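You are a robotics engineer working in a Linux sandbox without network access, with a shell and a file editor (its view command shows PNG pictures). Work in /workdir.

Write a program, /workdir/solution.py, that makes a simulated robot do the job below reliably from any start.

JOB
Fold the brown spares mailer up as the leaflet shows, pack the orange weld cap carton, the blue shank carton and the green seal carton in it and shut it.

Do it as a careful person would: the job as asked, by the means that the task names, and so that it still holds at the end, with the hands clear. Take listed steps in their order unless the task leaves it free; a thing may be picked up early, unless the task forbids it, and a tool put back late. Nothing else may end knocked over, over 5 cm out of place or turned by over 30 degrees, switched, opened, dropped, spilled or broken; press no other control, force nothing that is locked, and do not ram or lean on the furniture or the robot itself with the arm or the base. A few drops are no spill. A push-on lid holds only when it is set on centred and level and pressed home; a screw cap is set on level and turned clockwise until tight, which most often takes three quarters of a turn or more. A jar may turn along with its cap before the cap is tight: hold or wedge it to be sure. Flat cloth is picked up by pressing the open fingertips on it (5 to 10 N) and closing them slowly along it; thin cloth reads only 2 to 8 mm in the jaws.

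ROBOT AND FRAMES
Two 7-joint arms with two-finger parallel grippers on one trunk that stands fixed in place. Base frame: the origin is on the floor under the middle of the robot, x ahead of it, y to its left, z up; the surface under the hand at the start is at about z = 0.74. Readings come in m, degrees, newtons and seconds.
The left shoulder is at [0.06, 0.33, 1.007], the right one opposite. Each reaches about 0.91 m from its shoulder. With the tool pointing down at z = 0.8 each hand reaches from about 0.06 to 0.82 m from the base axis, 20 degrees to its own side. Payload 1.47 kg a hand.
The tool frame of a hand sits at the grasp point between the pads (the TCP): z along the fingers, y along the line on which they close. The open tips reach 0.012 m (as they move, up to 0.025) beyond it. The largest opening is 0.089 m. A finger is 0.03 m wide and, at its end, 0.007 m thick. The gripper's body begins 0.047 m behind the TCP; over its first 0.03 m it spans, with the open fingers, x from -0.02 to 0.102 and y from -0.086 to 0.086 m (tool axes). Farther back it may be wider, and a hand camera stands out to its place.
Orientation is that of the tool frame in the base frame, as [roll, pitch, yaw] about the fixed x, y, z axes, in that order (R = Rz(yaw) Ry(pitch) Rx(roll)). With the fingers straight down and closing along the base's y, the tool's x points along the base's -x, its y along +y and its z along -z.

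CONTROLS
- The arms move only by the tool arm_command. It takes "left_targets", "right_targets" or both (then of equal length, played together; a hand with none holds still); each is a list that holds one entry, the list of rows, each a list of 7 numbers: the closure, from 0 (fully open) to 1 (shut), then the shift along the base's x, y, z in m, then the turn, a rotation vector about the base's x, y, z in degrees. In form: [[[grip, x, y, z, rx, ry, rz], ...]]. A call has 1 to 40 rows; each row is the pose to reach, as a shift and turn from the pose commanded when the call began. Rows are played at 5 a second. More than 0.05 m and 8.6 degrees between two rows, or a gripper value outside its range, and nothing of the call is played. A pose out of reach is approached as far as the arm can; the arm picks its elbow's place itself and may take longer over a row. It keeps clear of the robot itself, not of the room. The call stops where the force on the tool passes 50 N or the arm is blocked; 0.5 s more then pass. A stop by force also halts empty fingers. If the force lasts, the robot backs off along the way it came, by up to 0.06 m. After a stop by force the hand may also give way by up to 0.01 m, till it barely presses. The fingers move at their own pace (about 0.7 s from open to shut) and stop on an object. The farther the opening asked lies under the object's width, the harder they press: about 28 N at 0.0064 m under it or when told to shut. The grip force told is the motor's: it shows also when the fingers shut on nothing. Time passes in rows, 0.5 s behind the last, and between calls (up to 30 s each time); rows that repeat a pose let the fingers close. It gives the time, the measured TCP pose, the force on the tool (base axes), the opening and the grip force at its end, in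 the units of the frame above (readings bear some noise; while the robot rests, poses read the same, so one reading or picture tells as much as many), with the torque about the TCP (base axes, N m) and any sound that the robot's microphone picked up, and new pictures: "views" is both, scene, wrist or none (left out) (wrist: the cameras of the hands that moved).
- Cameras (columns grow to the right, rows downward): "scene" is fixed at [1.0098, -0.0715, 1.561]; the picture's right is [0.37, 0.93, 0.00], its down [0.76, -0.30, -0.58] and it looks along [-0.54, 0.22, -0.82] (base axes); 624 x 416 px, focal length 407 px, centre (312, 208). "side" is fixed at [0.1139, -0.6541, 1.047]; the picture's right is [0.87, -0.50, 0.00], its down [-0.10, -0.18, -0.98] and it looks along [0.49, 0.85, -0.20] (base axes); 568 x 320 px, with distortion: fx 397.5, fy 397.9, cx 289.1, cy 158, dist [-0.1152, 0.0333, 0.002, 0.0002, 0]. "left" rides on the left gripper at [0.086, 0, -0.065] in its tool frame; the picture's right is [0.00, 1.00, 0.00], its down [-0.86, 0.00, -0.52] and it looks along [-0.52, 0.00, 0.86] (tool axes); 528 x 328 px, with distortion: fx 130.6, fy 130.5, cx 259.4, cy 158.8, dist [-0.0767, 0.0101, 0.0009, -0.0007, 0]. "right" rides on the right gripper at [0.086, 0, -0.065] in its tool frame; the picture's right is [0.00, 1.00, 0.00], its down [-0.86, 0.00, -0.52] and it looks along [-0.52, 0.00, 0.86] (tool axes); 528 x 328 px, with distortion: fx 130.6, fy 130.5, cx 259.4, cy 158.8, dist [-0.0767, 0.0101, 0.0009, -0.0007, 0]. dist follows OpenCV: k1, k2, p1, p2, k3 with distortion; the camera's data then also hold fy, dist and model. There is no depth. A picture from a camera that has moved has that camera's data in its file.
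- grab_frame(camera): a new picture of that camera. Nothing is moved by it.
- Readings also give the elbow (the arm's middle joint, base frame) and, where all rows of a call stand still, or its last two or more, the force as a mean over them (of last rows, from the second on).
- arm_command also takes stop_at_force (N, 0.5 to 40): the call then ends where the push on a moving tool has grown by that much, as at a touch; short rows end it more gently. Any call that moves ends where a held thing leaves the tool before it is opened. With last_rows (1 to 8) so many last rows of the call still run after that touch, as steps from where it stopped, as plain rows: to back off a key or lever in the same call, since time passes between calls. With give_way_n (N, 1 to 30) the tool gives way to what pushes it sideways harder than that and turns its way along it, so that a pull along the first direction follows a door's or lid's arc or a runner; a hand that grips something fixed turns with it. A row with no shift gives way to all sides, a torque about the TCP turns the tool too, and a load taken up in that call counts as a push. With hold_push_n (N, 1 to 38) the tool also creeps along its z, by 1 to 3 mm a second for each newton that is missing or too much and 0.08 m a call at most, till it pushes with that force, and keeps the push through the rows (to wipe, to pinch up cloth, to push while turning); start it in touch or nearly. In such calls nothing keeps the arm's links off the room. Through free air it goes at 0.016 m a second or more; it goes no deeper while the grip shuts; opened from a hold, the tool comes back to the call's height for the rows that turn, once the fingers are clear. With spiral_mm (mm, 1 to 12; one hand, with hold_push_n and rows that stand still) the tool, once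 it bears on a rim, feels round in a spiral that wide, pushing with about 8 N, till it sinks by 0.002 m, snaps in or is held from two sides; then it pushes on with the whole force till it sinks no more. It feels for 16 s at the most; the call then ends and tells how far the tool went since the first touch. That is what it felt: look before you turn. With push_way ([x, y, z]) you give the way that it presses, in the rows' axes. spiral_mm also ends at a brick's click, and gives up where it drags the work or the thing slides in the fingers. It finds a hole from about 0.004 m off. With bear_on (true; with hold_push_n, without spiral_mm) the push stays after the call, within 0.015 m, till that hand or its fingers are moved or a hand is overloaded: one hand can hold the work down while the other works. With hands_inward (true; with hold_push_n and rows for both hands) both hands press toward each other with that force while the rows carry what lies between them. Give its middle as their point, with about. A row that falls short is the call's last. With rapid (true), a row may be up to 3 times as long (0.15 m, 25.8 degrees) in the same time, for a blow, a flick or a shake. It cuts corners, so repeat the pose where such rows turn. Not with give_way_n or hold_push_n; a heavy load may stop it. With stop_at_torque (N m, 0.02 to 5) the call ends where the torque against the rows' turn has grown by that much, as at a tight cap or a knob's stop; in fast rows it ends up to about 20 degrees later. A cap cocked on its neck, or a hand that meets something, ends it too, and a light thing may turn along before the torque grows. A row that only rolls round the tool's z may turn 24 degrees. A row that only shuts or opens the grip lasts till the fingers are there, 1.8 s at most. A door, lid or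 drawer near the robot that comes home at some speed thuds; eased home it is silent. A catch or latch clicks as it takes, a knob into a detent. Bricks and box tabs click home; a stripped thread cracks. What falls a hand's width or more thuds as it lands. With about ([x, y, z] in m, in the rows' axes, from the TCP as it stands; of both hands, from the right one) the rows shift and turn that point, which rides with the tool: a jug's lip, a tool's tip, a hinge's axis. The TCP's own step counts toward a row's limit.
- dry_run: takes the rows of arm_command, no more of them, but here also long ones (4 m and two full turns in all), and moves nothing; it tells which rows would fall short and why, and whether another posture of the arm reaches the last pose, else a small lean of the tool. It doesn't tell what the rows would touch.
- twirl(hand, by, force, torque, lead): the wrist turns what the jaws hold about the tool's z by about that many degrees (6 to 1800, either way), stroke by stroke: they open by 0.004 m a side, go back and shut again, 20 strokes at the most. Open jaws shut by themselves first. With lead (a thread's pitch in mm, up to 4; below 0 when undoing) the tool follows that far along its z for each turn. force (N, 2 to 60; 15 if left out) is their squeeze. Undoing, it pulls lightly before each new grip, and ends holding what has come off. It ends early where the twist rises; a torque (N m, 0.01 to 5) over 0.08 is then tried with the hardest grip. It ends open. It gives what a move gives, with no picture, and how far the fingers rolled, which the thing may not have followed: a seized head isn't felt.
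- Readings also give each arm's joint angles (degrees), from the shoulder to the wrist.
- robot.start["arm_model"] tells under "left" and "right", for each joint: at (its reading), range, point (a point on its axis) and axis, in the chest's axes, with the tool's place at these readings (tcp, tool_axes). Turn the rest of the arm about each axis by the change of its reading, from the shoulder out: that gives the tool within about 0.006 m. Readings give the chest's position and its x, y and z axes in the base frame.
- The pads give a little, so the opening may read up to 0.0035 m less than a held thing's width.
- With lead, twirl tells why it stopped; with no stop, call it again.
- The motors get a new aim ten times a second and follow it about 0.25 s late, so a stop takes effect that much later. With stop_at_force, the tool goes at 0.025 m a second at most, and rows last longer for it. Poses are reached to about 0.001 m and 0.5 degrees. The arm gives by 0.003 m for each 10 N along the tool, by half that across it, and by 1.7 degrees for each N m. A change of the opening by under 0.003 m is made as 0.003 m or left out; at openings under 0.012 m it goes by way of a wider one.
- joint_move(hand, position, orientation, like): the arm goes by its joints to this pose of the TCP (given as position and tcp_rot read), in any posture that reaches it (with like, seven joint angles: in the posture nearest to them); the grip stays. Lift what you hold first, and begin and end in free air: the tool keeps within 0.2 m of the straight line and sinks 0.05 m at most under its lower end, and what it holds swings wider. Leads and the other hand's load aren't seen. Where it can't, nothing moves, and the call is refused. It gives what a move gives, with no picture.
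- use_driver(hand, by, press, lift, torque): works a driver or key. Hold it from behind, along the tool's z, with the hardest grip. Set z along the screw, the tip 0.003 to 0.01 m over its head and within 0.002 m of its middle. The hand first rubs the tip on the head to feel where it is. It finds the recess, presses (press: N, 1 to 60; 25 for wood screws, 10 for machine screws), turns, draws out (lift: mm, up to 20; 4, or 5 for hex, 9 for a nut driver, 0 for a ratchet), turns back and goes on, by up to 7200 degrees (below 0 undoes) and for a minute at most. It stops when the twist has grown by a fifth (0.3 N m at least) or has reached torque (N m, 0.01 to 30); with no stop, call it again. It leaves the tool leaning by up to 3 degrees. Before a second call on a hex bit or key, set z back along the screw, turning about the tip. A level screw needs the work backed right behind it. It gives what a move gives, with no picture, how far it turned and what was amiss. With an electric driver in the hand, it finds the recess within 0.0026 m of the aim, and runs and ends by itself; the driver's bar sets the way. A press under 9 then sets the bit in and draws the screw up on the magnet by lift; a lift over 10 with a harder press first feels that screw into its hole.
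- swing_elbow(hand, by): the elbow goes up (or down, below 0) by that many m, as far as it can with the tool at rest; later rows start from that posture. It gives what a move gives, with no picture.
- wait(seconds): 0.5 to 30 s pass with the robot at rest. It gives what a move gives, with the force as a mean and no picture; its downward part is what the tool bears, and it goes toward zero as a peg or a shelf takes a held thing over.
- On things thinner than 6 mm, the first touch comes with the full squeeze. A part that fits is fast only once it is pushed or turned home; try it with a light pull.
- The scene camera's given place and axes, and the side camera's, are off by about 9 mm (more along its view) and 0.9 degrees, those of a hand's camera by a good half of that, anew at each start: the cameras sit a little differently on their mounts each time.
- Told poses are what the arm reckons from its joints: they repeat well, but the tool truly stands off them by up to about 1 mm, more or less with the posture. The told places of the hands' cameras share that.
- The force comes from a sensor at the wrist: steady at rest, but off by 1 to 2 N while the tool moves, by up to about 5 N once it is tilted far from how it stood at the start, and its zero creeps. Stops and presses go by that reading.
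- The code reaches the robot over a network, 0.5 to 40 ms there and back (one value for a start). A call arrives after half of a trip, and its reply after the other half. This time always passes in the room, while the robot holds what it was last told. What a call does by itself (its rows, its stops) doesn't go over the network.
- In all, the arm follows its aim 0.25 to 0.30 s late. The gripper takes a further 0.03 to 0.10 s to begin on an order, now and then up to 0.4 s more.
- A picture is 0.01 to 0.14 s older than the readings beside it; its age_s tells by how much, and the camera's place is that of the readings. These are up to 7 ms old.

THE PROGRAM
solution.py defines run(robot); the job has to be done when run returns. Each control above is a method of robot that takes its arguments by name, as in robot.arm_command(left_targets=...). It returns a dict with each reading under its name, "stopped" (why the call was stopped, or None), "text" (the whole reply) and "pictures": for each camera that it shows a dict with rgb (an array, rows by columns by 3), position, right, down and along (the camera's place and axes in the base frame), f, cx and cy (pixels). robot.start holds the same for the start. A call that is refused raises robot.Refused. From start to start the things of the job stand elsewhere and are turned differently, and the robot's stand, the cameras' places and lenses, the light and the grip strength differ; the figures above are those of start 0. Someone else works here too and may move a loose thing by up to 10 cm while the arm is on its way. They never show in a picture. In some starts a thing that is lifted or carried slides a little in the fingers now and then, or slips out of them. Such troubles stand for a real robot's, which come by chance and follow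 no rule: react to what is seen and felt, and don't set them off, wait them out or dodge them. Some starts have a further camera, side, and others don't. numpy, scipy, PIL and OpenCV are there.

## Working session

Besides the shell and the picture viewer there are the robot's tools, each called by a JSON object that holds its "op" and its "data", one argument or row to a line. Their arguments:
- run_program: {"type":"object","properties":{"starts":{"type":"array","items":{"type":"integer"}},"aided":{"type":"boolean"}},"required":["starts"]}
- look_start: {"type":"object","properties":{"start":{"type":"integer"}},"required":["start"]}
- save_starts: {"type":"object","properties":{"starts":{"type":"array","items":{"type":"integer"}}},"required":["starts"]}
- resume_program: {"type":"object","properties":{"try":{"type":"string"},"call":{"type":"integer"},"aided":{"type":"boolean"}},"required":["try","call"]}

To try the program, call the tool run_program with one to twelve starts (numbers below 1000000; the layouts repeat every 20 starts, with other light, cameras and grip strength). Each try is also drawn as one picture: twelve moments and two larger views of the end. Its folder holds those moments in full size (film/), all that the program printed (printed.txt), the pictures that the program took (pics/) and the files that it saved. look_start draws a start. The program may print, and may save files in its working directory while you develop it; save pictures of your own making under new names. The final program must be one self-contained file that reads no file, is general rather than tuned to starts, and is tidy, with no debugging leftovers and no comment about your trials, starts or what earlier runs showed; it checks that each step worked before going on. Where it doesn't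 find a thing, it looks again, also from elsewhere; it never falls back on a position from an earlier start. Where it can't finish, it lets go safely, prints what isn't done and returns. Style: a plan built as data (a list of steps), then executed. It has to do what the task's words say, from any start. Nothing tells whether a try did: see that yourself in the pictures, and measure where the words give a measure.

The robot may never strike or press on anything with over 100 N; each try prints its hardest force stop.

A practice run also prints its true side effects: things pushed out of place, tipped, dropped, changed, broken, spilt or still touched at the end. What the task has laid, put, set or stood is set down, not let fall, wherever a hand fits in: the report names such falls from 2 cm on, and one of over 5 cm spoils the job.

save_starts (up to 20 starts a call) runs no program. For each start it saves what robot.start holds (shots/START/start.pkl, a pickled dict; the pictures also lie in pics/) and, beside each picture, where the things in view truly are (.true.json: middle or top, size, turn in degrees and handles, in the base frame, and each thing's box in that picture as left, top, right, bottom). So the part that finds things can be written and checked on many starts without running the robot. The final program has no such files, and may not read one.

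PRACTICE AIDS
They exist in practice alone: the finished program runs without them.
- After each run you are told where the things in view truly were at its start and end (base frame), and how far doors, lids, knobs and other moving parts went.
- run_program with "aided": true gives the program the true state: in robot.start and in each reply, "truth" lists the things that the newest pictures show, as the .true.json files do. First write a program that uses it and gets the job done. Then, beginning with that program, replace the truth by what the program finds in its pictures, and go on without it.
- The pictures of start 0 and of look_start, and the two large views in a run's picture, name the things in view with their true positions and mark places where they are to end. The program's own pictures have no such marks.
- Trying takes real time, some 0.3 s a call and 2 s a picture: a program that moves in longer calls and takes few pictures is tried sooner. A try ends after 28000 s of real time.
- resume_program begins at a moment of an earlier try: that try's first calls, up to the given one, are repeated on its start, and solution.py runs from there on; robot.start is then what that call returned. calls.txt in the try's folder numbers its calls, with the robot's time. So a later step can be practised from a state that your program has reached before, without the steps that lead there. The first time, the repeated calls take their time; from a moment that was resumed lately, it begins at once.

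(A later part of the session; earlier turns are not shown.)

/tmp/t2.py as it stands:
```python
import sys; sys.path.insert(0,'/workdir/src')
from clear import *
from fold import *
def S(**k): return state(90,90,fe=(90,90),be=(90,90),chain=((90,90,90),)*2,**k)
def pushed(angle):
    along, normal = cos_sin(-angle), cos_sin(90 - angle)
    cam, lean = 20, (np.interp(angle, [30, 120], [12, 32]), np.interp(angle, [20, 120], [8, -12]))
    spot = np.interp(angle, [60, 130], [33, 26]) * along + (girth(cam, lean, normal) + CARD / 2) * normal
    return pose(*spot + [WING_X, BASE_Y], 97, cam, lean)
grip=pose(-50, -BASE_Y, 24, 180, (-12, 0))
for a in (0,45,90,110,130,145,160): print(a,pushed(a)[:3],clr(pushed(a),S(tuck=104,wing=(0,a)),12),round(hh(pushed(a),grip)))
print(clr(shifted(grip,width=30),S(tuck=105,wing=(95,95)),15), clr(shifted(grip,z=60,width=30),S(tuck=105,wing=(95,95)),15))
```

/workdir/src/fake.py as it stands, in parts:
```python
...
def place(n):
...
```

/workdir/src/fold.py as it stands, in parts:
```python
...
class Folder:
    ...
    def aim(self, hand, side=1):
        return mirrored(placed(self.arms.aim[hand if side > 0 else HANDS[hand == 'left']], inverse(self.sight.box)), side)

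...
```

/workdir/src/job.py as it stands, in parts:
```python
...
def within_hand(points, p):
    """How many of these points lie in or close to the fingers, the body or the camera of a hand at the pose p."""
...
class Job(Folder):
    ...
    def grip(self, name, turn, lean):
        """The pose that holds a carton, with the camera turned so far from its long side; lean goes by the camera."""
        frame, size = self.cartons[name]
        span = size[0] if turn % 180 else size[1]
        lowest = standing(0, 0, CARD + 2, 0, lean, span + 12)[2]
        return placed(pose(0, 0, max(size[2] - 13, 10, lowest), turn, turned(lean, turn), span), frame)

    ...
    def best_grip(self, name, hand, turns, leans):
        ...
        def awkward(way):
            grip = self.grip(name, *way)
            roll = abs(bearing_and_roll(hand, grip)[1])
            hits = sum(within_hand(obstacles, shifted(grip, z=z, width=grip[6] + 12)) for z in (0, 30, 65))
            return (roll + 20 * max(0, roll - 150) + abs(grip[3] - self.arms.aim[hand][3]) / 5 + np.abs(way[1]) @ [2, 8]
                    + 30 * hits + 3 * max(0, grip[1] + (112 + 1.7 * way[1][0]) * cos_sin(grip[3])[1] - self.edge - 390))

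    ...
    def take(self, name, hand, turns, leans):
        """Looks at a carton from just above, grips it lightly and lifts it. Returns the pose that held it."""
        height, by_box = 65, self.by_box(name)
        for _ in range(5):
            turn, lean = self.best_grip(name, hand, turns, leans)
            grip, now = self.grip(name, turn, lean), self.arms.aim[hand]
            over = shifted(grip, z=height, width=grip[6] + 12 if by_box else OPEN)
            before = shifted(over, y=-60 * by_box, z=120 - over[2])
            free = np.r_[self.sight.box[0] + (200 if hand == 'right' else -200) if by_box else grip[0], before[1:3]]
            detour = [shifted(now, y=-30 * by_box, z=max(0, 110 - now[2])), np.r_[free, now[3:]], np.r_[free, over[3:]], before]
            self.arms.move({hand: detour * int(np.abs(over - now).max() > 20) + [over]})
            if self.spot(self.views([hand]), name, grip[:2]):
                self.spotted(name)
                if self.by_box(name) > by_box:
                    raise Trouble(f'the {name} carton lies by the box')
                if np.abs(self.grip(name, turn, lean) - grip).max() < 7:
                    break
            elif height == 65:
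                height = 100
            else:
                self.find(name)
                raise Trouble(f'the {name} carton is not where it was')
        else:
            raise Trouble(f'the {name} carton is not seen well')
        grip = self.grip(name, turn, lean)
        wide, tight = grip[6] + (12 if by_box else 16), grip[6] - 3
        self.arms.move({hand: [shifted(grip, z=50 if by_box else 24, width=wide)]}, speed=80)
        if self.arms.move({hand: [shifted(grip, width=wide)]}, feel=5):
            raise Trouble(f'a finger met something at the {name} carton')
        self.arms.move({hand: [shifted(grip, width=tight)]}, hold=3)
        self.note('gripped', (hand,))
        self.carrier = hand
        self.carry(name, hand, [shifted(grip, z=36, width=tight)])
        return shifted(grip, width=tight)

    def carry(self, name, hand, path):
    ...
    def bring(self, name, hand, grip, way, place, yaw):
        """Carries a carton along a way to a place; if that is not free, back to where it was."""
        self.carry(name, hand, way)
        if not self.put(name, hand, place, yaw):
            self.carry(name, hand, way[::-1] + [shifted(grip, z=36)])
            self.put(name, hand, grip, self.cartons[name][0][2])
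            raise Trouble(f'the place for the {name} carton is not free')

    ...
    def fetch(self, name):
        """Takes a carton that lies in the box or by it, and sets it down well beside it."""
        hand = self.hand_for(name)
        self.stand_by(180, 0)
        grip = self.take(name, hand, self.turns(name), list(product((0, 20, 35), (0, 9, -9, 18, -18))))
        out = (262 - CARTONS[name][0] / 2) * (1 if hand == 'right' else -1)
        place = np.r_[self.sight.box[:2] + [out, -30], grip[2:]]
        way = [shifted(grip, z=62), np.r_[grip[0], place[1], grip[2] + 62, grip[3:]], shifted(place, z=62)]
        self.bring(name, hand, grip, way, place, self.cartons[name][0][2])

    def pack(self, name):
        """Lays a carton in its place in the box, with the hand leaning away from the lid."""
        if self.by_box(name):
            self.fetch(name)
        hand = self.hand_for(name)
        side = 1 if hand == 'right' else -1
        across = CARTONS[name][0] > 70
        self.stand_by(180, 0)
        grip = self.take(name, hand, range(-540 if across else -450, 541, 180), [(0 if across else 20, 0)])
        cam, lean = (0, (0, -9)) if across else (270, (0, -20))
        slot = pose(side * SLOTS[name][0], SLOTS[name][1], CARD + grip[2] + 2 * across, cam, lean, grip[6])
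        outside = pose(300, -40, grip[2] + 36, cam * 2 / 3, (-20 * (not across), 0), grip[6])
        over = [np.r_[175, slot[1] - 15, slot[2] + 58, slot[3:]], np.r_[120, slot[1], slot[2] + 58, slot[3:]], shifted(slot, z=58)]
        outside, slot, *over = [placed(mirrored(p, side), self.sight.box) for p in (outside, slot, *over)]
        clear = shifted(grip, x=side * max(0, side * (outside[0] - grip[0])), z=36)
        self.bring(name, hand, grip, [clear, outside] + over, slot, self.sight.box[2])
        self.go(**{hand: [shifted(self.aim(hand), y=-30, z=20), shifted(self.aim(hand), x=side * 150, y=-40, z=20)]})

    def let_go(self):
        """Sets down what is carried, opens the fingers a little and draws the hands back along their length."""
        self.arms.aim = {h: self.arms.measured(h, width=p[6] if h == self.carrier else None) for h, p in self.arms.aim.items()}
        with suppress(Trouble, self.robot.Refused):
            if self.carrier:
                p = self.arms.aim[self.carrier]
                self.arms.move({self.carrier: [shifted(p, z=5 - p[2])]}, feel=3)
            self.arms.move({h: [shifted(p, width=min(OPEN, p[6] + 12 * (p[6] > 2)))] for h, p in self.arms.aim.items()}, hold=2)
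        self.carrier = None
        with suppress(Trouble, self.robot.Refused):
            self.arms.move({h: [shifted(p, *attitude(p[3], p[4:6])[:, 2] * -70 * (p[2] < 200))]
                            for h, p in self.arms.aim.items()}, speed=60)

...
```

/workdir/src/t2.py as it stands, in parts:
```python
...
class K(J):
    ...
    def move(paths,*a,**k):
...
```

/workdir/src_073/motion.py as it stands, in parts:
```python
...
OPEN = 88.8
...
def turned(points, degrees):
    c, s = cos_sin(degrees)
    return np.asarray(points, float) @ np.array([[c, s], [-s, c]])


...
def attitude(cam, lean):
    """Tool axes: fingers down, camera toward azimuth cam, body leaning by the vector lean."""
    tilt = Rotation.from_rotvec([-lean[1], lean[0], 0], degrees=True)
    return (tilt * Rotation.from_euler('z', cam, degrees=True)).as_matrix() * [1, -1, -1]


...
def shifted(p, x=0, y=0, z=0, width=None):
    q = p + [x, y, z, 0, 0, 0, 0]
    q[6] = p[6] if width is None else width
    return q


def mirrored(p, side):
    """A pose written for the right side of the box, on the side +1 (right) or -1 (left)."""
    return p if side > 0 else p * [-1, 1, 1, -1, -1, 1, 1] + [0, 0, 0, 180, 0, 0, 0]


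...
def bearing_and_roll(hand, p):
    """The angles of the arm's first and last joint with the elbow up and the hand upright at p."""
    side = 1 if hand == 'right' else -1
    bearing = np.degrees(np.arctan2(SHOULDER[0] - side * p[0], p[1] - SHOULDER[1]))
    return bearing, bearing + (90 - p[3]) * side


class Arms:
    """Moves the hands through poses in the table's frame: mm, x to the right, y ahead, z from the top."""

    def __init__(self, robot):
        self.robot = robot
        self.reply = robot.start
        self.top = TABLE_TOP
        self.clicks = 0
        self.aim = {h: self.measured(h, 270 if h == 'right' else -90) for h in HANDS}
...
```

```bash
cd /workdir/src; python3 - <<'E'
p='motion.py'; s=open(p).read()
s=s.replace('''def mirrored(p, side):''','''def drawn_back(p, distance, width=None):
    """The pose from which the fingers come to p along their own length."""
    return shifted(p, *attitude(p[3], p[4:6])[:, 2] * -distance, width)


def mirrored(p, side):''')
s=s.replace('''class Arms:''','''def untwisted(hand, p):
    """The pose, turned about the vertical as far as is needed to keep the wrist well within its range."""
    roll = bearing_and_roll(hand, p)[1]
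    turn = (roll - np.clip(roll, -150, 150)) * (1 if hand == 'right' else -1)
    return np.r_[p[:3], p[3] + turn, turned(p[4:6], turn), p[6]]


class Arms:''')
open(p,'w').write(s)
p='job.py'; s=open(p).read()
s=s.replace("within_hand(obstacles, shifted(grip, z=z, width=grip[6] + 12)) for z in","within_hand(obstacles, drawn_back(grip, d, grip[6] + 12)) for d in")
s=s.replace("over = shifted(grip, z=height, width=grip[6] + 12 if by_box else OPEN)","over = drawn_back(grip, height, grip[6] + 12) if by_box else shifted(grip, z=height, width=OPEN)")
s=s.replace("before = shifted(over, y=-60 * by_box, z=120 - over[2])","before = shifted(over, y=-50 * by_box, z=120 - over[2])")
s=s.replace("np.r_[free, now[3:]], np.r_[free, over[3:]], before]","np.r_[free, now[3:]], untwisted(hand, np.r_[free, over[3:]]), before]")
s=s.replace("[shifted(grip, z=50 if by_box else 24, width=wide)]","[drawn_back(grip, 52 if by_box else 26, wide)]")
s=s.replace("self.carry(name, hand, [shifted(grip, z=36, width=tight)])","self.carry(name, hand, [drawn_back(grip, 38, tight)])")
old=s[s.index("        place = np.r_[self.sight.box[:2] + [out"):s.index("    def pack(self")]
new='''        place = untwisted(hand, np.r_[self.sight.box[:2] + [out, -30], grip[2:]])
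        lifted = shifted(drawn_back(grip, 50), z=18)
        way = [lifted, np.r_[lifted[0], place[1], lifted[2:]], np.r_[place[:2], lifted[2], place[3:]]]
        self.bring(name, hand, grip, way, place, self.cartons[name][0][2] + place[3] - grip[3])

'''
s=s.replace(old,new)
s=s.replace("""            self.arms.move({h: [shifted(p, *attitude(p[3], p[4:6])[:, 2] * -70 * (p[2] < 200))]
                            for h, p in self.arms.aim.items()}, speed=60)""","""            self.arms.move({h: [drawn_back(p, 70 * (p[2] < 200))] for h, p in self.arms.aim.items()}, speed=60)""")
open(p,'w').write(s)
E
for i in 1 2; do python3 t2.py $i 30 > /tmp/t2_$i.txt & done; wait; cat /tmp/t2_[12].txt | cut -c1-130 | grep -v "'tip/[a-z+-]*:-\?[01]\( tip/inner.:-\?[01]\)\?') $"; python3 fake.py x | cut -c1-200
```

```text
green in [-53   8 -22] 2 ([-53, 8, 19, -22, 11, -24, 50], 'knuckle/front:-1') 
blue in [-10   6   2] 2 ([-10, 6, 17, 182, -19, -18, 40], 'knuckle/front:-1') [('left', 3, 6, [17, -53, 0, 181, 22, 29, 97], [325.
green in [40  7 11] 2 ([40, 7, 19, 191, -15, -21, 50], 'knuckle/front:-1 cam/front:1 knuckle/lid:-1') 
blue in [17  0  7] 2 ([17, 0, 17, 187, -17, -20, 40], 'knuckle/front:-1') 
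blue in [-8  9  9] 2 ([-8, 9, 17, 189, -16, -21, 40], 'knuckle/front:-1 knuckle/lid:0') [('left', 3, 14, [34, -4, 0, 157, -44, 0, 
blue in [-15   0 -23] 2 ([-15, 0, 13, -23, 14, -16, 40], 'knuckle/front:-1') 
blue in [ 3 24  4] 3 ([-12, 7, 64, 184, -18, -19, 40], 'knuckle/lid:-1') 
blue in [ 22   4 -29] 2 ([22, 4, 13, -29, 13, -17, 40], 'knuckle/front:-1') 
blue in [-21   0   5] 2 ([-21, 0, 13, 5, 1, -17, 40], 'knuckle/front:-1') 
orange in [53 12  9] 2 ([53, 12, 19, 189, -16, -21, 50], 'knuckle/front:-1 knuckle/lid:-1') 
orange in [46  0 -2] 2 ([46, 0, 14, 177, 0, -17, 50], 'knuckle/front:-1') 
orange in [53  4 -6] 2 ([53, 4, 14, 173, -2, -17, 50], 'knuckle/front:-1 knuckle/lid:-1') 
green in [-48   1  -2] 2 ([-48, 1, 14, -2, 0, -17, 50], 'knuckle/front:-1') 
blue in [-20  10  25] 5 ([-40, -16, 60, 205, -23, -31, 40], 'tip/front:1') [('left', 3, 10, [16, -61, 0, 187, 35, 26, 95], [322.0,
blue in [-12  19   1] 4 ([-12, 11, 37, 1, 0, -17, 40], 'knuckle/lid:-1') 
blue in [ 6 31 -1] 9 ([27, 11, 75, -1, 19, -18, 40], 'knuckle/lid:-1 knuckle/tuck:-1') 
```

```bash
cd /workdir; sed -i 's/list(product((0, 20, 35), (0, 9, -9, 18, -18)))/list(product((0, 20), (0, 9, -9, 18, -18)))/' src/job.py
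./D "loud=('stays',)"
```

```text
(no output)
```

{"op": "run_program", "data": {
  "starts": [1,6,9,10,12,14],
  "aided": true
}}

```text
start 1: the program ran to its end; ended at 823 s after 389 calls; force stops 0; side effects: none; picture: runs/082_start1/film.png
truly, at the start (base frame, m): brown spares mailer middle [0.683, 0.064, 0.741], turned 57.0 degrees; orange weld cap carton middle [0.723, 0.292, 0.753], turned -73.0 degrees; brown spares mailer inside top [0.679, 0.066, 0.743], turned 57.0 degrees; blue shank carton middle [0.488, -0.12, 0.753], turned 30.0 degrees; green seal carton middle [0.585, 0.33, 0.75], turned 127.0 degrees; brown spares mailer left inner wall middle [0.588, -0.085, 0.741], turned to 0.0 degrees (shut 90.0, open 0.0); brown spares mailer tuck flap middle [0.488, 0.189, 0.741], turned to -0.0 degrees (shut 90.0, open 0.0); brown spares mailer left wall top middle [0.603, -0.061, 0.741], turned to 0.0 degrees (shut 90.0, open 0.0); brown spares mailer left back ear middle [0.556, 0.01, 0.741], turned to 0.0 degrees (shut 90.0, open 0.0); brown spares mailer left outer wall middle [0.619, -0.037, 0.741], turned to -0.0 degrees (shut 90.0, open 0.0); brown spares mailer right lid wing middle [0.603, 0.234, 0.741], turned to 0.0 degrees (shut 90.0, open 0.0); brown spares mailer left lid wing middle [0.495, 0.065, 0.741], turned to 0.0 degrees (shut 90.0, open 0.0); brown spares mailer lid middle [0.55, 0.149, 0.741], turned to -0.0 degrees (shut 90.0, open 0.0); brown spares mailer left front ear middle [0.688, -0.074, 0.741], turned to -0.0 degrees (shut 90.0, open 0.0); brown spares mailer back wall middle [0.616, 0.107, 0.741], turned to -0.0 degrees (shut 90.0, open 0.0); brown spares mailer right back ear middle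 [0.678, 0.201, 0.741], turned to 0.0 degrees (shut 90.0, open 0.0)
truly, at the end (base frame, m): brown spares mailer middle [0.485, 0.026, 0.741], turned -92.0 degrees; orange weld cap carton middle [0.512, 0.059, 0.756], turned 88.0 degrees; brown spares mailer inside top [0.489, 0.026, 0.743], turned -92.0 degrees; blue shank carton middle [0.467, 0.028, 0.756], turned -91.0 degrees; green seal carton middle [0.509, -0.009, 0.753], turned 88.0 degrees; brown spares mailer right wall top middle [0.482, -0.065, 0.792], turned to 92.5 degrees (shut 90.0, open 0.0); brown spares mailer left wall top middle [0.487, 0.116, 0.793], turned to 84.8 degrees (shut 90.0, open 0.0); brown spares mailer right outer wall middle [0.482, -0.068, 0.767], turned to 89.5 degrees (shut 90.0, open 0.0); brown spares mailer left outer wall middle [0.487, 0.119, 0.767], turned to 89.5 degrees (shut 90.0, open 0.0); brown spares mailer right lid wing middle [0.482, -0.057, 0.773], turned to 88.6 degrees (shut 90.0, open 0.0); brown spares mailer left lid wing middle [0.486, 0.108, 0.773], turned to 88.7 degrees (shut 90.0, open 0.0); brown spares mailer right inner wall middle [0.482, -0.061, 0.767], turned to 86.7 degrees (shut 90.0, open 0.0); brown spares mailer left inner wall middle [0.487, 0.112, 0.768], turned to 94.4 degrees (shut 90.0, open 0.0); brown spares mailer left front ear middle [0.456, 0.117, 0.766], turned to 89.5 degrees (shut 90.0, open 0.0); brown spares mailer right back ear middle [0.512, -0.065, 0.765], turned to 89.5 degrees (shut 90.0, open 0.0); brown spares mailer right front ear middle [0.451, -0.064, 0.766], turned to 89.5 degrees (shut 90.0, open 0.0)
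truly, parts that move: brown spares mailer left inner wall turns from 90 (shut) to 0 (open) degrees: 0 at the start, 0 to 110.7 on the way, 94.4 at the end; brown spares mailer tuck flap turns from 90 (shut) to 0 (open) degrees: -0 at the start, -0 to 136.9 on the way, 90.2 at the end; brown spares mailer left wall top turns from 90 (shut) to 0 (open) degrees: 0 at the start, -0.1 to 86.6 on the way, 84.8 at the end; brown spares mailer left back ear turns from 90 (shut) to 0 (open) degrees: 0 at the start, -24.7 to 140.7 on the way, 89.5 at the end; brown spares mailer left outer wall turns from 90 (shut) to 0 (open) degrees: -0 at the start, -0 to 90.6 on the way, 89.5 at the end; brown spares mailer right lid wing turns from 90 (shut) to 0 (open) degrees: 0 at the start, 0 to 150.1 on the way, 88.6 at the end; brown spares mailer left lid wing turns from 90 (shut) to 0 (open) degrees: 0 at the start, -0.7 to 146.7 on the way, 88.7 at the end; brown spares mailer lid turns from 90 (shut) to 0 (open) degrees: -0 at the start, -2.6 to 89.4 on the way, 89.4 at the end

start 6: the program ran to its end; ended at 793 s after 376 calls; force stops 0; side effects: none; picture: runs/082_start6/film.png
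truly, at the start (base frame, m): brown spares mailer middle [0.48, 0.012, 0.741], turned 37.0 degrees; orange weld cap carton middle [0.41, 0.283, 0.753], turned 25.0 degrees; brown spares mailer inside top [0.477, 0.015, 0.743], turned 37.0 degrees; blue shank carton middle [0.545, -0.329, 0.753], turned -44.0 degrees; green seal carton middle [0.606, 0.264, 0.75], turned -19.0 degrees; brown spares mailer left front ear middle [0.435, -0.119, 0.741], turned to -0.0 degrees (shut 90.0, open 0.0); brown spares mailer left outer wall middle [0.384, -0.059, 0.741], turned to -0.0 degrees (shut 90.0, open 0.0); brown spares mailer left wall top middle [0.361, -0.077, 0.741], turned to 0.0 degrees (shut 90.0, open 0.0); brown spares mailer front wall middle [0.527, -0.052, 0.741], turned to 0.0 degrees (shut 90.0, open 0.0); brown spares mailer left inner wall middle [0.338, -0.093, 0.741], turned to 0.0 degrees (shut 90.0, open 0.0); brown spares mailer right lid wing middle [0.466, 0.199, 0.741], turned to 0.0 degrees (shut 90.0, open 0.0); brown spares mailer lid middle [0.386, 0.138, 0.741], turned to -0.0 degrees (shut 90.0, open 0.0); brown spares mailer tuck flap middle [0.342, 0.198, 0.741], turned to -0.0 degrees (shut 90.0, open 0.0); brown spares mailer right back ear middle [0.524, 0.142, 0.741], turned to 0.0 degrees (shut 90.0, open 0.0); brown spares mailer back wall middle [0.432, 0.076, 0.741], turned to -0.0 degrees (shut 90.0, open 0.0); brown spares mailer left back ear middle [0.342, 0.007, 0.741], turned to 0.0 degrees (shut 90.0, open 0.0)
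truly, at the end (base frame, m): brown spares mailer middle [0.437, 0.025, 0.741], turned -91.0 degrees; orange weld cap carton middle [0.463, 0.059, 0.756], turned 89.0 degrees; brown spares mailer inside top [0.441, 0.025, 0.743], turned -91.0 degrees; blue shank carton middle [0.421, 0.024, 0.756], turned -90.0 degrees; green seal carton middle [0.462, -0.01, 0.753], turned 89.0 degrees; brown spares mailer right wall top middle [0.435, -0.065, 0.792], turned to 92.5 degrees (shut 90.0, open 0.0); brown spares mailer left wall top middle [0.438, 0.115, 0.792], turned to 91.3 degrees (shut 90.0, open 0.0); brown spares mailer right outer wall middle [0.435, -0.069, 0.767], turned to 89.4 degrees (shut 90.0, open 0.0); brown spares mailer left outer wall middle [0.438, 0.118, 0.767], turned to 89.4 degrees (shut 90.0, open 0.0); brown spares mailer right lid wing middle [0.435, -0.058, 0.773], turned to 88.6 degrees (shut 90.0, open 0.0); brown spares mailer left lid wing middle [0.437, 0.107, 0.773], turned to 88.7 degrees (shut 90.0, open 0.0); brown spares mailer right inner wall middle [0.435, -0.062, 0.767], turned to 86.7 degrees (shut 90.0, open 0.0); brown spares mailer left inner wall middle [0.438, 0.111, 0.767], turned to 87.9 degrees (shut 90.0, open 0.0); brown spares mailer right back ear middle [0.465, -0.066, 0.765], turned to 89.5 degrees (shut 90.0, open 0.0); brown spares mailer left front ear middle [0.407, 0.115, 0.766], turned to 89.5 degrees (shut 90.0, open 0.0); brown spares mailer right front ear middle [0.404, -0.065, 0.766], turned to 89.4 degrees (shut 90.0, open 0.0)
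truly, parts that move: brown spares mailer left front ear turns from 90 (shut) to 0 (open) degrees: -0 at the start, -43.8 to 145.6 on the way, 89.5 at the end; brown spares mailer left outer wall turns from 90 (shut) to 0 (open) degrees: -0 at the start, -0 to 90.5 on the way, 89.4 at the end; brown spares mailer left wall top turns from 90 (shut) to 0 (open) degrees: 0 at the start, -0.1 to 98.5 on the way, 91.3 at the end; brown spares mailer front wall turns from 90 (shut) to 0 (open) degrees: 0 at the start, 0 to 150.6 on the way, 89.1 at the end; brown spares mailer left inner wall turns from 90 (shut) to 0 (open) degrees: 0 at the start, 0 to 108.6 on the way, 87.9 at the end; brown spares mailer right lid wing turns from 90 (shut) to 0 (open) degrees: 0 at the start, 0 to 150.1 on the way, 88.6 at the end; brown spares mailer lid turns from 90 (shut) to 0 (open) degrees: -0 at the start, -2.6 to 89.4 on the way, 89.4 at the end; brown spares mailer tuck flap turns from 90 (shut) to 0 (open) degrees: -0 at the start, -0 to 136.7 on the way, 90.2 at the end

start 9: the program ran to its end; ended at 751 s after 346 calls; force stops 0; side effects: none; picture: runs/082_start9/film.png
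truly, at the start (base frame, m): brown spares mailer middle [0.557, 0.003, 0.741], turned -15.0 degrees; orange weld cap carton middle [0.562, 0.381, 0.753], turned -81.0 degrees; brown spares mailer inside top [0.558, 0.007, 0.743], turned -15.0 degrees; blue shank carton middle [0.595, -0.164, 0.753], turned -13.0 degrees; green seal carton middle [0.675, 0.331, 0.75], turned 110.0 degrees; brown spares mailer left front ear middle [0.427, -0.043, 0.741], turned to -0.0 degrees (shut 90.0, open 0.0); brown spares mailer left wall top middle [0.414, 0.042, 0.741], turned to 0.0 degrees (shut 90.0, open 0.0); brown spares mailer left outer wall middle [0.442, 0.034, 0.741], turned to -0.0 degrees (shut 90.0, open 0.0); brown spares mailer left inner wall middle [0.387, 0.049, 0.741], turned to 0.0 degrees (shut 90.0, open 0.0); brown spares mailer front wall middle [0.536, -0.073, 0.741], turned to 0.0 degrees (shut 90.0, open 0.0); brown spares mailer left lid wing middle [0.501, 0.183, 0.741], turned to 0.0 degrees (shut 90.0, open 0.0); brown spares mailer left back ear middle [0.468, 0.108, 0.741], turned to 0.0 degrees (shut 90.0, open 0.0); brown spares mailer back wall middle [0.577, 0.08, 0.741], turned to -0.0 degrees (shut 90.0, open 0.0); brown spares mailer right front ear middle [0.646, -0.102, 0.741], turned to -0.0 degrees (shut 90.0, open 0.0); brown spares mailer tuck flap middle [0.617, 0.227, 0.741], turned to -0.0 degrees (shut 90.0, open 0.0); brown spares mailer lid middle [0.598, 0.155, 0.741], turned to -0.0 degrees (shut 90.0, open 0.0)
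truly, at the end (base frame, m): brown spares mailer middle [0.436, 0.023, 0.741], turned -91.0 degrees; orange weld cap carton middle [0.461, 0.056, 0.756], turned 89.0 degrees; brown spares mailer inside top [0.44, 0.023, 0.743], turned -91.0 degrees; blue shank carton middle [0.424, 0.025, 0.756], turned -92.0 degrees; green seal carton middle [0.46, -0.013, 0.753], turned -92.0 degrees; brown spares mailer left wall top middle [0.438, 0.113, 0.793], turned to 89.2 degrees (shut 90.0, open 0.0); brown spares mailer right wall top middle [0.434, -0.067, 0.792], turned to 92.5 degrees (shut 90.0, open 0.0); brown spares mailer left outer wall middle [0.439, 0.117, 0.767], turned to 89.4 degrees (shut 90.0, open 0.0); brown spares mailer right outer wall middle [0.434, -0.07, 0.767], turned to 89.5 degrees (shut 90.0, open 0.0); brown spares mailer left lid wing middle [0.437, 0.106, 0.774], turned to 88.6 degrees (shut 90.0, open 0.0); brown spares mailer right lid wing middle [0.433, -0.059, 0.774], turned to 88.6 degrees (shut 90.0, open 0.0); brown spares mailer left inner wall middle [0.438, 0.11, 0.768], turned to 90.0 degrees (shut 90.0, open 0.0); brown spares mailer left front ear middle [0.407, 0.114, 0.766], turned to 89.4 degrees (shut 90.0, open 0.0); brown spares mailer right inner wall middle [0.434, -0.063, 0.767], turned to 86.7 degrees (shut 90.0, open 0.0); brown spares mailer right back ear middle [0.464, -0.068, 0.765], turned to 89.5 degrees (shut 90.0, open 0.0); brown spares mailer left back ear middle [0.468, 0.113, 0.765], turned to 89.5 degrees (shut 90.0, open 0.0)
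truly, parts that move: brown spares mailer left front ear turns from 90 (shut) to 0 (open) degrees: -0 at the start, -45.8 to 146.3 on the way, 89.4 at the end; brown spares mailer left wall top turns from 90 (shut) to 0 (open) degrees: 0 at the start, -0.2 to 91.6 on the way, 89.2 at the end; brown spares mailer left outer wall turns from 90 (shut) to 0 (open) degrees: -0 at the start, -0 to 90.6 on the way, 89.4 at the end; brown spares mailer left inner wall turns from 90 (shut) to 0 (open) degrees: 0 at the start, 0 to 109.8 on the way, 90 at the end; brown spares mailer front wall turns from 90 (shut) to 0 (open) degrees: 0 at the start, 0 to 151.1 on the way, 89 at the end; brown spares mailer left lid wing turns from 90 (shut) to 0 (open) degrees: 0 at the start, -0.5 to 148.7 on the way, 88.6 at the end; brown spares mailer left back ear turns from 90 (shut) to 0 (open) degrees: 0 at the start, -24.8 to 140.7 on the way, 89.5 at the end; brown spares mailer back wall turns from 90 (shut) to 0 (open) degrees: -0 at the start, -0 to 147 on the way, 91.4 at the end

start 10: the program ran to its end; ended at 814 s after 390 calls; force stops 0; side effects: none; picture: runs/082_start10/film.png
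truly, at the start (base frame, m): brown spares mailer middle [0.536, 0.072, 0.741], turned 70.0 degrees; orange weld cap carton middle [0.563, 0.33, 0.753], turned -34.0 degrees; brown spares mailer inside top [0.533, 0.074, 0.743], turned 70.0 degrees; blue shank carton middle [0.567, -0.293, 0.753], turned 85.0 degrees; green seal carton middle [0.642, 0.358, 0.75], turned -104.0 degrees; brown spares mailer left inner wall middle [0.475, -0.093, 0.741], turned to 0.0 degrees (shut 90.0, open 0.0); brown spares mailer left wall top middle [0.485, -0.066, 0.741], turned to 0.0 degrees (shut 90.0, open 0.0); brown spares mailer right lid wing middle [0.423, 0.222, 0.741], turned to 0.0 degrees (shut 90.0, open 0.0); brown spares mailer left outer wall middle [0.495, -0.039, 0.741], turned to -0.0 degrees (shut 90.0, open 0.0); brown spares mailer left back ear middle [0.423, -0.006, 0.741], turned to 0.0 degrees (shut 90.0, open 0.0); brown spares mailer right back ear middle [0.503, 0.206, 0.741], turned to 0.0 degrees (shut 90.0, open 0.0); brown spares mailer left front ear middle [0.57, -0.061, 0.741], turned to -0.0 degrees (shut 90.0, open 0.0); brown spares mailer right inner wall middle [0.598, 0.237, 0.741], turned to 0.0 degrees (shut 90.0, open 0.0); brown spares mailer right wall top middle [0.588, 0.211, 0.741], turned to 0.0 degrees (shut 90.0, open 0.0); brown spares mailer left lid wing middle [0.353, 0.034, 0.741], turned to 0.0 degrees (shut 90.0, open 0.0); brown spares mailer lid middle [0.389, 0.127, 0.741], turned to -0.0 degrees (shut 90.0, open 0.0)
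truly, at the end (base frame, m): brown spares mailer middle [0.432, 0.025, 0.741], turned -92.0 degrees; orange weld cap carton middle [0.459, 0.058, 0.756], turned 87.0 degrees; brown spares mailer inside top [0.436, 0.025, 0.743], turned -92.0 degrees; blue shank carton middle [0.42, 0.025, 0.756], turned 88.0 degrees; green seal carton middle [0.456, -0.011, 0.753], turned -91.0 degrees; brown spares mailer right wall top middle [0.43, -0.065, 0.792], turned to 92.5 degrees (shut 90.0, open 0.0); brown spares mailer left wall top middle [0.435, 0.115, 0.792], turned to 91.3 degrees (shut 90.0, open 0.0); brown spares mailer left outer wall middle [0.435, 0.119, 0.767], turned to 89.4 degrees (shut 90.0, open 0.0); brown spares mailer right outer wall middle [0.43, -0.068, 0.767], turned to 89.4 degrees (shut 90.0, open 0.0); brown spares mailer left lid wing middle [0.434, 0.108, 0.772], turned to 88.7 degrees (shut 90.0, open 0.0); brown spares mailer right lid wing middle [0.43, -0.057, 0.772], turned to 88.7 degrees (shut 90.0, open 0.0); brown spares mailer left inner wall middle [0.434, 0.112, 0.767], turned to 87.9 degrees (shut 90.0, open 0.0); brown spares mailer right inner wall middle [0.43, -0.061, 0.767], turned to 86.7 degrees (shut 90.0, open 0.0); brown spares mailer left front ear middle [0.404, 0.116, 0.766], turned to 89.4 degrees (shut 90.0, open 0.0); brown spares mailer right back ear middle [0.46, -0.066, 0.765], turned to 89.5 degrees (shut 90.0, open 0.0); brown spares mailer right front ear middle [0.399, -0.064, 0.766], turned to 89.4 degrees (shut 90.0, open 0.0)
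truly, parts that move: brown spares mailer left inner wall turns from 90 (shut) to 0 (open) degrees: 0 at the start, 0 to 109.9 on the way, 87.9 at the end; brown spares mailer left wall top turns from 90 (shut) to 0 (open) degrees: 0 at the start, -0.2 to 93.7 on the way, 91.3 at the end; brown spares mailer right lid wing turns from 90 (shut) to 0 (open) degrees: 0 at the start, 0 to 148.3 on the way, 88.7 at the end; brown spares mailer left outer wall turns from 90 (shut) to 0 (open) degrees: -0 at the start, -0 to 90.6 on the way, 89.4 at the end; brown spares mailer left back ear turns from 90 (shut) to 0 (open) degrees: 0 at the start, -25.2 to 141.2 on the way, 89.5 at the end; brown spares mailer right back ear turns from 90 (shut) to 0 (open) degrees: 0 at the start, -25.2 to 140.2 on the way, 89.5 at the end; brown spares mailer left front ear turns from 90 (shut) to 0 (open) degrees: -0 at the start, -45.7 to 144.6 on the way, 89.4 at the end; brown spares mailer right inner wall turns from 90 (shut) to 0 (open) degrees: 0 at the start, 0 to 109.4 on the way, 86.7 at the end

start 12: the program ran to its end; ended at 741 s after 360 calls; force stops 0; side effects: none; picture: runs/082_start12/film.png
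truly, at the start (base frame, m): brown spares mailer middle [0.4, 0.005, 0.741], turned -97.0 degrees; orange weld cap carton middle [0.305, 0.416, 0.753], turned -145.0 degrees; brown spares mailer inside top [0.403, 0.004, 0.743], turned -97.0 degrees; blue shank carton middle [0.327, -0.283, 0.753], turned -29.0 degrees; green seal carton middle [0.343, 0.257, 0.75], turned 49.0 degrees; brown spares mailer right back ear middle [0.462, -0.118, 0.741], turned to 0.0 degrees (shut 90.0, open 0.0); brown spares mailer back wall middle [0.479, -0.006, 0.741], turned to -0.0 degrees (shut 90.0, open 0.0); brown spares mailer right outer wall middle [0.384, -0.113, 0.741], turned to -0.0 degrees (shut 90.0, open 0.0); brown spares mailer right lid wing middle [0.544, -0.115, 0.741], turned to 0.0 degrees (shut 90.0, open 0.0); brown spares mailer right wall top middle [0.38, -0.142, 0.741], turned to 0.0 degrees (shut 90.0, open 0.0); brown spares mailer lid middle [0.556, -0.016, 0.741], turned to -0.0 degrees (shut 90.0, open 0.0); brown spares mailer right inner wall middle [0.377, -0.17, 0.741], turned to 0.0 degrees (shut 90.0, open 0.0); brown spares mailer right front ear middle [0.307, -0.098, 0.741], turned to -0.0 degrees (shut 90.0, open 0.0); brown spares mailer front wall middle [0.321, 0.015, 0.741], turned to 0.0 degrees (shut 90.0, open 0.0); brown spares mailer left inner wall middle [0.422, 0.179, 0.741], turned to 0.0 degrees (shut 90.0, open 0.0); brown spares mailer tuck flap middle [0.629, -0.026, 0.741], turned to -0.0 degrees (shut 90.0, open 0.0)
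truly, at the end (base frame, m): brown spares mailer middle [0.402, 0.023, 0.741], turned -90.0 degrees; orange weld cap carton middle [0.428, 0.056, 0.756], turned 89.0 degrees; brown spares mailer inside top [0.406, 0.023, 0.743], turned -90.0 degrees; blue shank carton middle [0.39, 0.024, 0.756], turned -91.0 degrees; green seal carton middle [0.431, -0.011, 0.753], turned 90.0 degrees; brown spares mailer left wall top middle [0.403, 0.113, 0.793], turned to 89.4 degrees (shut 90.0, open 0.0); brown spares mailer right wall top middle [0.402, -0.067, 0.792], turned to 92.5 degrees (shut 90.0, open 0.0); brown spares mailer right outer wall middle [0.402, -0.071, 0.767], turned to 89.5 degrees (shut 90.0, open 0.0); brown spares mailer left outer wall middle [0.403, 0.116, 0.767], turned to 89.4 degrees (shut 90.0, open 0.0); brown spares mailer right lid wing middle [0.401, -0.059, 0.774], turned to 88.6 degrees (shut 90.0, open 0.0); brown spares mailer left lid wing middle [0.402, 0.105, 0.774], turned to 88.6 degrees (shut 90.0, open 0.0); brown spares mailer left inner wall middle [0.403, 0.109, 0.768], turned to 89.8 degrees (shut 90.0, open 0.0); brown spares mailer right inner wall middle [0.402, -0.063, 0.767], turned to 86.7 degrees (shut 90.0, open 0.0); brown spares mailer right back ear middle [0.432, -0.067, 0.765], turned to 89.5 degrees (shut 90.0, open 0.0); brown spares mailer left front ear middle [0.372, 0.113, 0.766], turned to 89.5 degrees (shut 90.0, open 0.0); brown spares mailer left back ear middle [0.433, 0.113, 0.765], turned to 89.5 degrees (shut 90.0, open 0.0)
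truly, parts that move: brown spares mailer right back ear turns from 90 (shut) to 0 (open) degrees: 0 at the start, -28.2 to 141.3 on the way, 89.5 at the end; brown spares mailer back wall turns from 90 (shut) to 0 (open) degrees: -0 at the start, -0 to 148.4 on the way, 91.3 at the end; brown spares mailer right outer wall turns from 90 (shut) to 0 (open) degrees: -0 at the start, -0 to 90.6 on the way, 89.5 at the end; brown spares mailer right lid wing turns from 90 (shut) to 0 (open) degrees: 0 at the start, 0 to 147.9 on the way, 88.6 at the end; brown spares mailer right wall top turns from 90 (shut) to 0 (open) degrees: 0 at the start, -0.1 to 99.2 on the way, 92.5 at the end; brown spares mailer lid turns from 90 (shut) to 0 (open) degrees: -0 at the start, -3.1 to 88.5 on the way, 88.5 at the end; brown spares mailer right inner wall turns from 90 (shut) to 0 (open) degrees: 0 at the start, 0 to 109.9 on the way, 86.7 at the end; brown spares mailer right front ear turns from 90 (shut) to 0 (open) degrees: -0 at the start, -57.3 to 147 on the way, 89.5 at the end

start 14: the program ran to its end; ended at 798 s after 378 calls; force stops 0; side effects: none; picture: runs/082_start14/film.png
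truly, at the start (base frame, m): brown spares mailer middle [0.415, 0.028, 0.741], turned -138.0 degrees; orange weld cap carton middle [0.605, 0.36, 0.753], turned 153.0 degrees; brown spares mailer inside top [0.417, 0.025, 0.743], turned -138.0 degrees; blue shank carton middle [0.565, -0.31, 0.753], turned -33.0 degrees; green seal carton middle [0.4, 0.257, 0.75], turned -21.0 degrees; brown spares mailer right lid wing middle [0.447, -0.157, 0.741], turned to 0.0 degrees (shut 90.0, open 0.0); brown spares mailer right back ear middle [0.383, -0.106, 0.741], turned to 0.0 degrees (shut 90.0, open 0.0); brown spares mailer lid middle [0.52, -0.089, 0.741], turned to -0.0 degrees (shut 90.0, open 0.0); brown spares mailer back wall middle [0.468, -0.031, 0.741], turned to -0.0 degrees (shut 90.0, open 0.0); brown spares mailer tuck flap middle [0.57, -0.144, 0.741], turned to -0.0 degrees (shut 90.0, open 0.0); brown spares mailer right outer wall middle [0.326, -0.052, 0.741], turned to -0.0 degrees (shut 90.0, open 0.0); brown spares mailer right wall top middle [0.305, -0.072, 0.741], turned to 0.0 degrees (shut 90.0, open 0.0); brown spares mailer right inner wall middle [0.284, -0.091, 0.741], turned to 0.0 degrees (shut 90.0, open 0.0); brown spares mailer left front ear middle [0.446, 0.162, 0.741], turned to -0.0 degrees (shut 90.0, open 0.0); brown spares mailer left lid wing middle [0.596, -0.022, 0.741], turned to 0.0 degrees (shut 90.0, open 0.0); brown spares mailer left back ear middle [0.551, 0.046, 0.741], turned to 0.0 degrees (shut 90.0, open 0.0)
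truly, at the end (base frame, m): brown spares mailer middle [0.4, 0.024, 0.741], turned -91.0 degrees; orange weld cap carton middle [0.426, 0.057, 0.756], turned 88.0 degrees; brown spares mailer inside top [0.404, 0.024, 0.743], turned -91.0 degrees; blue shank carton middle [0.384, 0.024, 0.756], turned -92.0 degrees; green seal carton middle [0.424, -0.011, 0.753], turned 89.0 degrees; brown spares mailer right wall top middle [0.398, -0.067, 0.792], turned to 92.5 degrees (shut 90.0, open 0.0); brown spares mailer left wall top middle [0.402, 0.114, 0.793], turned to 85.4 degrees (shut 90.0, open 0.0); brown spares mailer right outer wall middle [0.397, -0.07, 0.767], turned to 89.5 degrees (shut 90.0, open 0.0); brown spares mailer left outer wall middle [0.402, 0.117, 0.767], turned to 89.5 degrees (shut 90.0, open 0.0); brown spares mailer right lid wing middle [0.397, -0.059, 0.773], turned to 88.6 degrees (shut 90.0, open 0.0); brown spares mailer right inner wall middle [0.398, -0.063, 0.767], turned to 86.7 degrees (shut 90.0, open 0.0); brown spares mailer left lid wing middle [0.401, 0.106, 0.773], turned to 88.7 degrees (shut 90.0, open 0.0); brown spares mailer right back ear middle [0.428, -0.067, 0.765], turned to 89.5 degrees (shut 90.0, open 0.0); brown spares mailer left inner wall middle [0.402, 0.11, 0.768], turned to 93.7 degrees (shut 90.0, open 0.0); brown spares mailer right front ear middle [0.367, -0.066, 0.766], turned to 89.5 degrees (shut 90.0, open 0.0); brown spares mailer left front ear middle [0.371, 0.115, 0.766], turned to 89.5 degrees (shut 90.0, open 0.0)
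truly, parts that move: brown spares mailer right lid wing turns from 90 (shut) to 0 (open) degrees: 0 at the start, 0 to 149.4 on the way, 88.6 at the end; brown spares mailer right back ear turns from 90 (shut) to 0 (open) degrees: 0 at the start, -28 to 141.6 on the way, 89.5 at the end; brown spares mailer lid turns from 90 (shut) to 0 (open) degrees: -0 at the start, -3.3 to 89.3 on the way, 89.3 at the end; brown spares mailer back wall turns from 90 (shut) to 0 (open) degrees: -0 at the start, -0 to 148.4 on the way, 91.4 at the end; brown spares mailer tuck flap turns from 90 (shut) to 0 (open) degrees: -0 at the start, -0 to 135 on the way, 90.3 at the end; brown spares mailer right outer wall turns from 90 (shut) to 0 (open) degrees: -0 at the start, -0.1 to 90.6 on the way, 89.5 at the end; brown spares mailer right wall top turns from 90 (shut) to 0 (open) degrees: 0 at the start, -0.2 to 99.2 on the way, 92.5 at the end; brown spares mailer right inner wall turns from 90 (shut) to 0 (open) degrees: 0 at the start, 0 to 109.8 on the way, 86.7 at the end
```

```bash
cd /workdir; cp -r src src_082
./L 6 "heard|stays" | sed -E 's/\[[0-9]+\] //g; s/==([0-9]+) [a-z_]+ @[0-9]+/|\1/g' | tr -d '\n' | sed 's/####/\n\n####/g' | sed -E 's/\[-?[0-9]+ [0-9]+ -?[01]\]//g; s/  */ /g' | cut -c1-1500; grep -h stays runs/082*/log.txt | grep -oE "w1[56]\.[0-9]/[0-9.]+" | tr '\n' ' '
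```

```text
#### 082_start1|0 top 740.6|1 edge 386.6 377 q=0.00 [-64 683 147] blue [119 488 119] green [-330 587 37] orange [-292 723 18]|2 q=0.95 [-64 683 147] back=0/-0 q=0.96 [-64 683 147] back=0/-0 q=0.93 [-64 683 147] back=0/-0 orange [-286 722 27] err[5.9 -1.4 9.8] q=0.96 [-64 683 147] back=0/-0 q=0.95 [24 557 93] back=0/-0 q=0.98 back=0 q=0.80 back=36|3 q=0.79 front=8 q=0.85 [-24 469 2] front=87|4 q=0.83 back=83|5 q=0.85 |6 q=0.88 rfe=92/86 rbe=85/82|7 q=0.93 front=82 back=80 lfe=92/85 lbe=95/82|8 q=0.93 lo=94/89 li=87/93|9 q=0.74 front=90 back=86 ro=94/89 ri=87/87|10 T: the blue carton slipped out of the hand q=0.85 q=0.82 err[-0.6 -2. -0.1]|11 q=0.85 err[-0.6 -1.7 -0.2]|12 q=0.86 err[-0.2 -1.9 -0.]|13 q=0.93 err[-0.4 -1.7 -0.4] tuck=82/80|14 q=0.89 err[-1.1 -1.9 -0.4] rw=99/88|15 q=0.90 [-26 483 -2] rw=99/88 lw=90/86|16 q=0.93 [-27 486 -2] lid=93 rw=99/89== stop 99 @389

#### 082_start10|0 top 739.9|1 edge 335.9 428 q=0.00 [-73 535 159] err[0. -1.6 -0.6] blue [291 565 174] green [-357 642 -16] orange [-330 562 56]|2 q=0.92 [-73 536 159] back=0/-0 q=0.90 [-73 536 159] back=0/-0 q=0.88 [-73 535 159] back=0/-0 q=0.91 [-73 535 159] err[-0.1 -1.9 -0.7] back=0/-0 q=0.93 [22 504 94] back=0/-0 q=0.95 back=0 q=0.72 [-22 418 2] back=35|3 q=0.73 [-22 418 2] front=4 q=0.90 [-22 418 2] front=88|4 q=0.90 [-23 417 2] back=84|5 q=0.94 lw=-10/0|6 q=0.92 rfe=85/86 rbe=84/82 lw=-9/0 rq3=78|7q=0.95 front=83 back=81 lfe=100/85 lbe=92/82 lw=-10/0 lq3=55|8 q=0.89 rw=-7/0 lw=-9/0 lo=98/89 li=87/87 lq3=51|9q=0.84 front=89 back=89 rw=-8/0 ro=90/89 ri=87/87 lw=-11/0 lq3=54|10 blue [291 551 90] err[-3.7 16.1 -0.3] T: the blue carton slipped out of the hand q=0.83 rw=-8/0 lw=-10/0 lq3=54 blue err[-0.7 -3.1 0.3] q=0.73 rw=-8/0 lw=-9/0 lq3=54|11 q=0.87 rw=-8/0 lw=-9/0|12 q=0.80 rw=-8/0 lw=-8/0|13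 q=0.89 tuck=78/79|14 q=0.91 err[-1.7 -2.2 -0.2] rw=90/87|15 q=0.89 [-26 431 -2] lw=90/86|16 q=0.94 [-27 432 -2] lid=94== stop 99 @390

#### 082_start12|0 top 740.9|1 edge 238.7 378 q=0.00 [-5 401 -7] blue [282 328 65] err[-0.5 1.2 4.4] green [-257 345 138] orange [-413 306 125]|2 q=0.96 [-5 401 -7] back=0 q=0.96 [-5 401 -7] back=0 q=0.97 [-5 401 -7] back=0 q=0.97 back=0 q=0.90 back=0 q=0.78 back=36|3 q=0.79 front=2 q=0.96 front=89|4 q=0.94 back=84|5 q=0.96 |6 q=0.96 rfe=96/86 rbe=85/83|7q=0.97 front=84 back=81 rfe=95/86 lfe=84/86 lbe=91/84|8 q=0.96 err[0.2 2. -0.5] lo=94/89 li=87/89|9q=0.89 err[0.3 1.7 0.3] front=88 back=89 ro=98/89 ri=87/87|10 q=0.95 err[0. 1.7 0.3]|11 q=0.92 |12 q=0.89 |13 q=0.89 tuck=78/80|14 q=0.92 rw=90/86|15 q=0.89 lw=90/87|16 q=0.97 err[-0.2 2.5 -0.3] lid=84 q=1.00 err[0.1 3.1 -0.4] lid=84== stop 99 @360

#### 082_start14|0 top 740.8|1 edge 285.7 477 q=0.00 [-28 414 -48] blue [308 564 57] green [-258 400 70] orange [-360 604 64]|2 q=0.91 [-29 414 -48] back=0/-0 blue [301 547 57] err[2.6 4.7 0.] q=0.91 [-29 414 -48] back=0/-0 q=0.91 [-28 415 -48] back=0/-0 q=0.91 [-28 415 -48] back=0/-0 q=0.97 back=0 q=0.94 back=0 q=0.77 back=35|3 q=0.76 front=1 q=0.93 front=88|4 q=0.89 back=84|5 q=0.94 |6 q=0.92 rfe=89/87 rbe=85/83 rq3=54|7q=0.96 front=83 back=80 lfe=89/85 lbe=96/82 lq3=48 rq3=61|8 q=0.98 lo=98/89 li=87/92 lq3=45|9 q=0.95 front=91 back=87 ro=90/89 ri=87/87 lq3=47|10 q=0.95 err[-1.7 -0.9 -0.2] lq3=48|11 q=0.94 |12 q=0.92 lq3=55|13 q=0.93 [-27 397 -2] tuck=78/80|14 q=0.93 rw=90/87|15 q=0.93 [-25 399 -2] err[-2.3 -0.8 0.4] lw=90/86|16 q=0.98 [-25 400 -2] lid=85== stop 99 @378

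#### 082_start6|0 top 740.4|1 edge 335.5 479 q=0.00 [-12 478 126] err[0.3 -1.7 -0.6] blue [328 543 46] green [-264 605 70] orange [-283 411 115]|2 q=0.80 [-12 479 126] back=0/-0 q=0.80 [-12 479 126] back=0/-0 q=0.81 [-12 478 126] back=0/-0 q=0.92 [22 503 94] back=0/-0 q=0.95 back=0 q=0.77 back=35|3 q=0.78 front=4 q=0.93 front=87|4 q=0.86 back=84|5 q=0.88 |6 q=0.90 rfe=85/87 rbe=84/83|7 q=0.95 front=82 back=81 lfe=96/85 lbe=100/82 lq3=47|8 q=0.90 lo=98/89 li=87/87|9 q=0.73 front=90 back=87 ro=94/89 ri=87/87 lq3=45|10 q=0.74 |11 T: the green carton slipped out of the hand q=0.76 lq3=65 q=0.88 |12 q=0.83 |13 q=0.91 err[-1.4 -1.9 -0.2] tuck=80/80|14 q=0.95 [-30 433 2] err[-1.7 -1.4 0.2] rw=90/88|15 q=0.96 lw=112/86 q=0.96 lw=90/88|16 q=0.93 lid=89== stop 99 @376

#### 082_start9|0 top 740.8|1 edge 336.6 380 q=0.00 [-3 557 75] blue [164 597 77] green [-330 674 20] orange [-380 562 7]|2 q=0.91 [-3 557 75] back=0/-0 q=0.93 [-3 557 75] back=0/-0 q=0.95 [-3 558 75] back=0/-0 q=0.92 back=0 q=0.79 back=36|3 q=0.77 front=8 q=0.86 [-22 421 2] front=88|4 q=0.86 [-22 419 2] back=83|5 q=0.94 |6 q=0.93 rfe=88/84 rbe=84/82|7 q=0.92 front=83 back=79 lfe=96/85 lbe=92/82|8 q=0.87 lo=98/89 li=87/89|9 q=0.88 front=88 back=89 ro=90/89 ri=87/87|10 q=0.88 |11 q=0.89 |12 q=0.86 |13 q=0.89 tuck=80/82|14 q=0.89 rw=98/87 rq3=49|15 q=0.91 rw=98/87 lw=90/87|16 q=0.90 err[-0.1 1.7 -0.5] lid=93 rw=98/89== stop 99 @346
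w16.3/0.1 w15.6/0.1 w16.3/0.0 w16.3/0.1 w15.5/0.1 w15.5/0.1 w16.4/0.0 w15.5/0.1 w16.5/0.0 w16.5/0.1 w16.3/0.1 w16.3/0.1 
```

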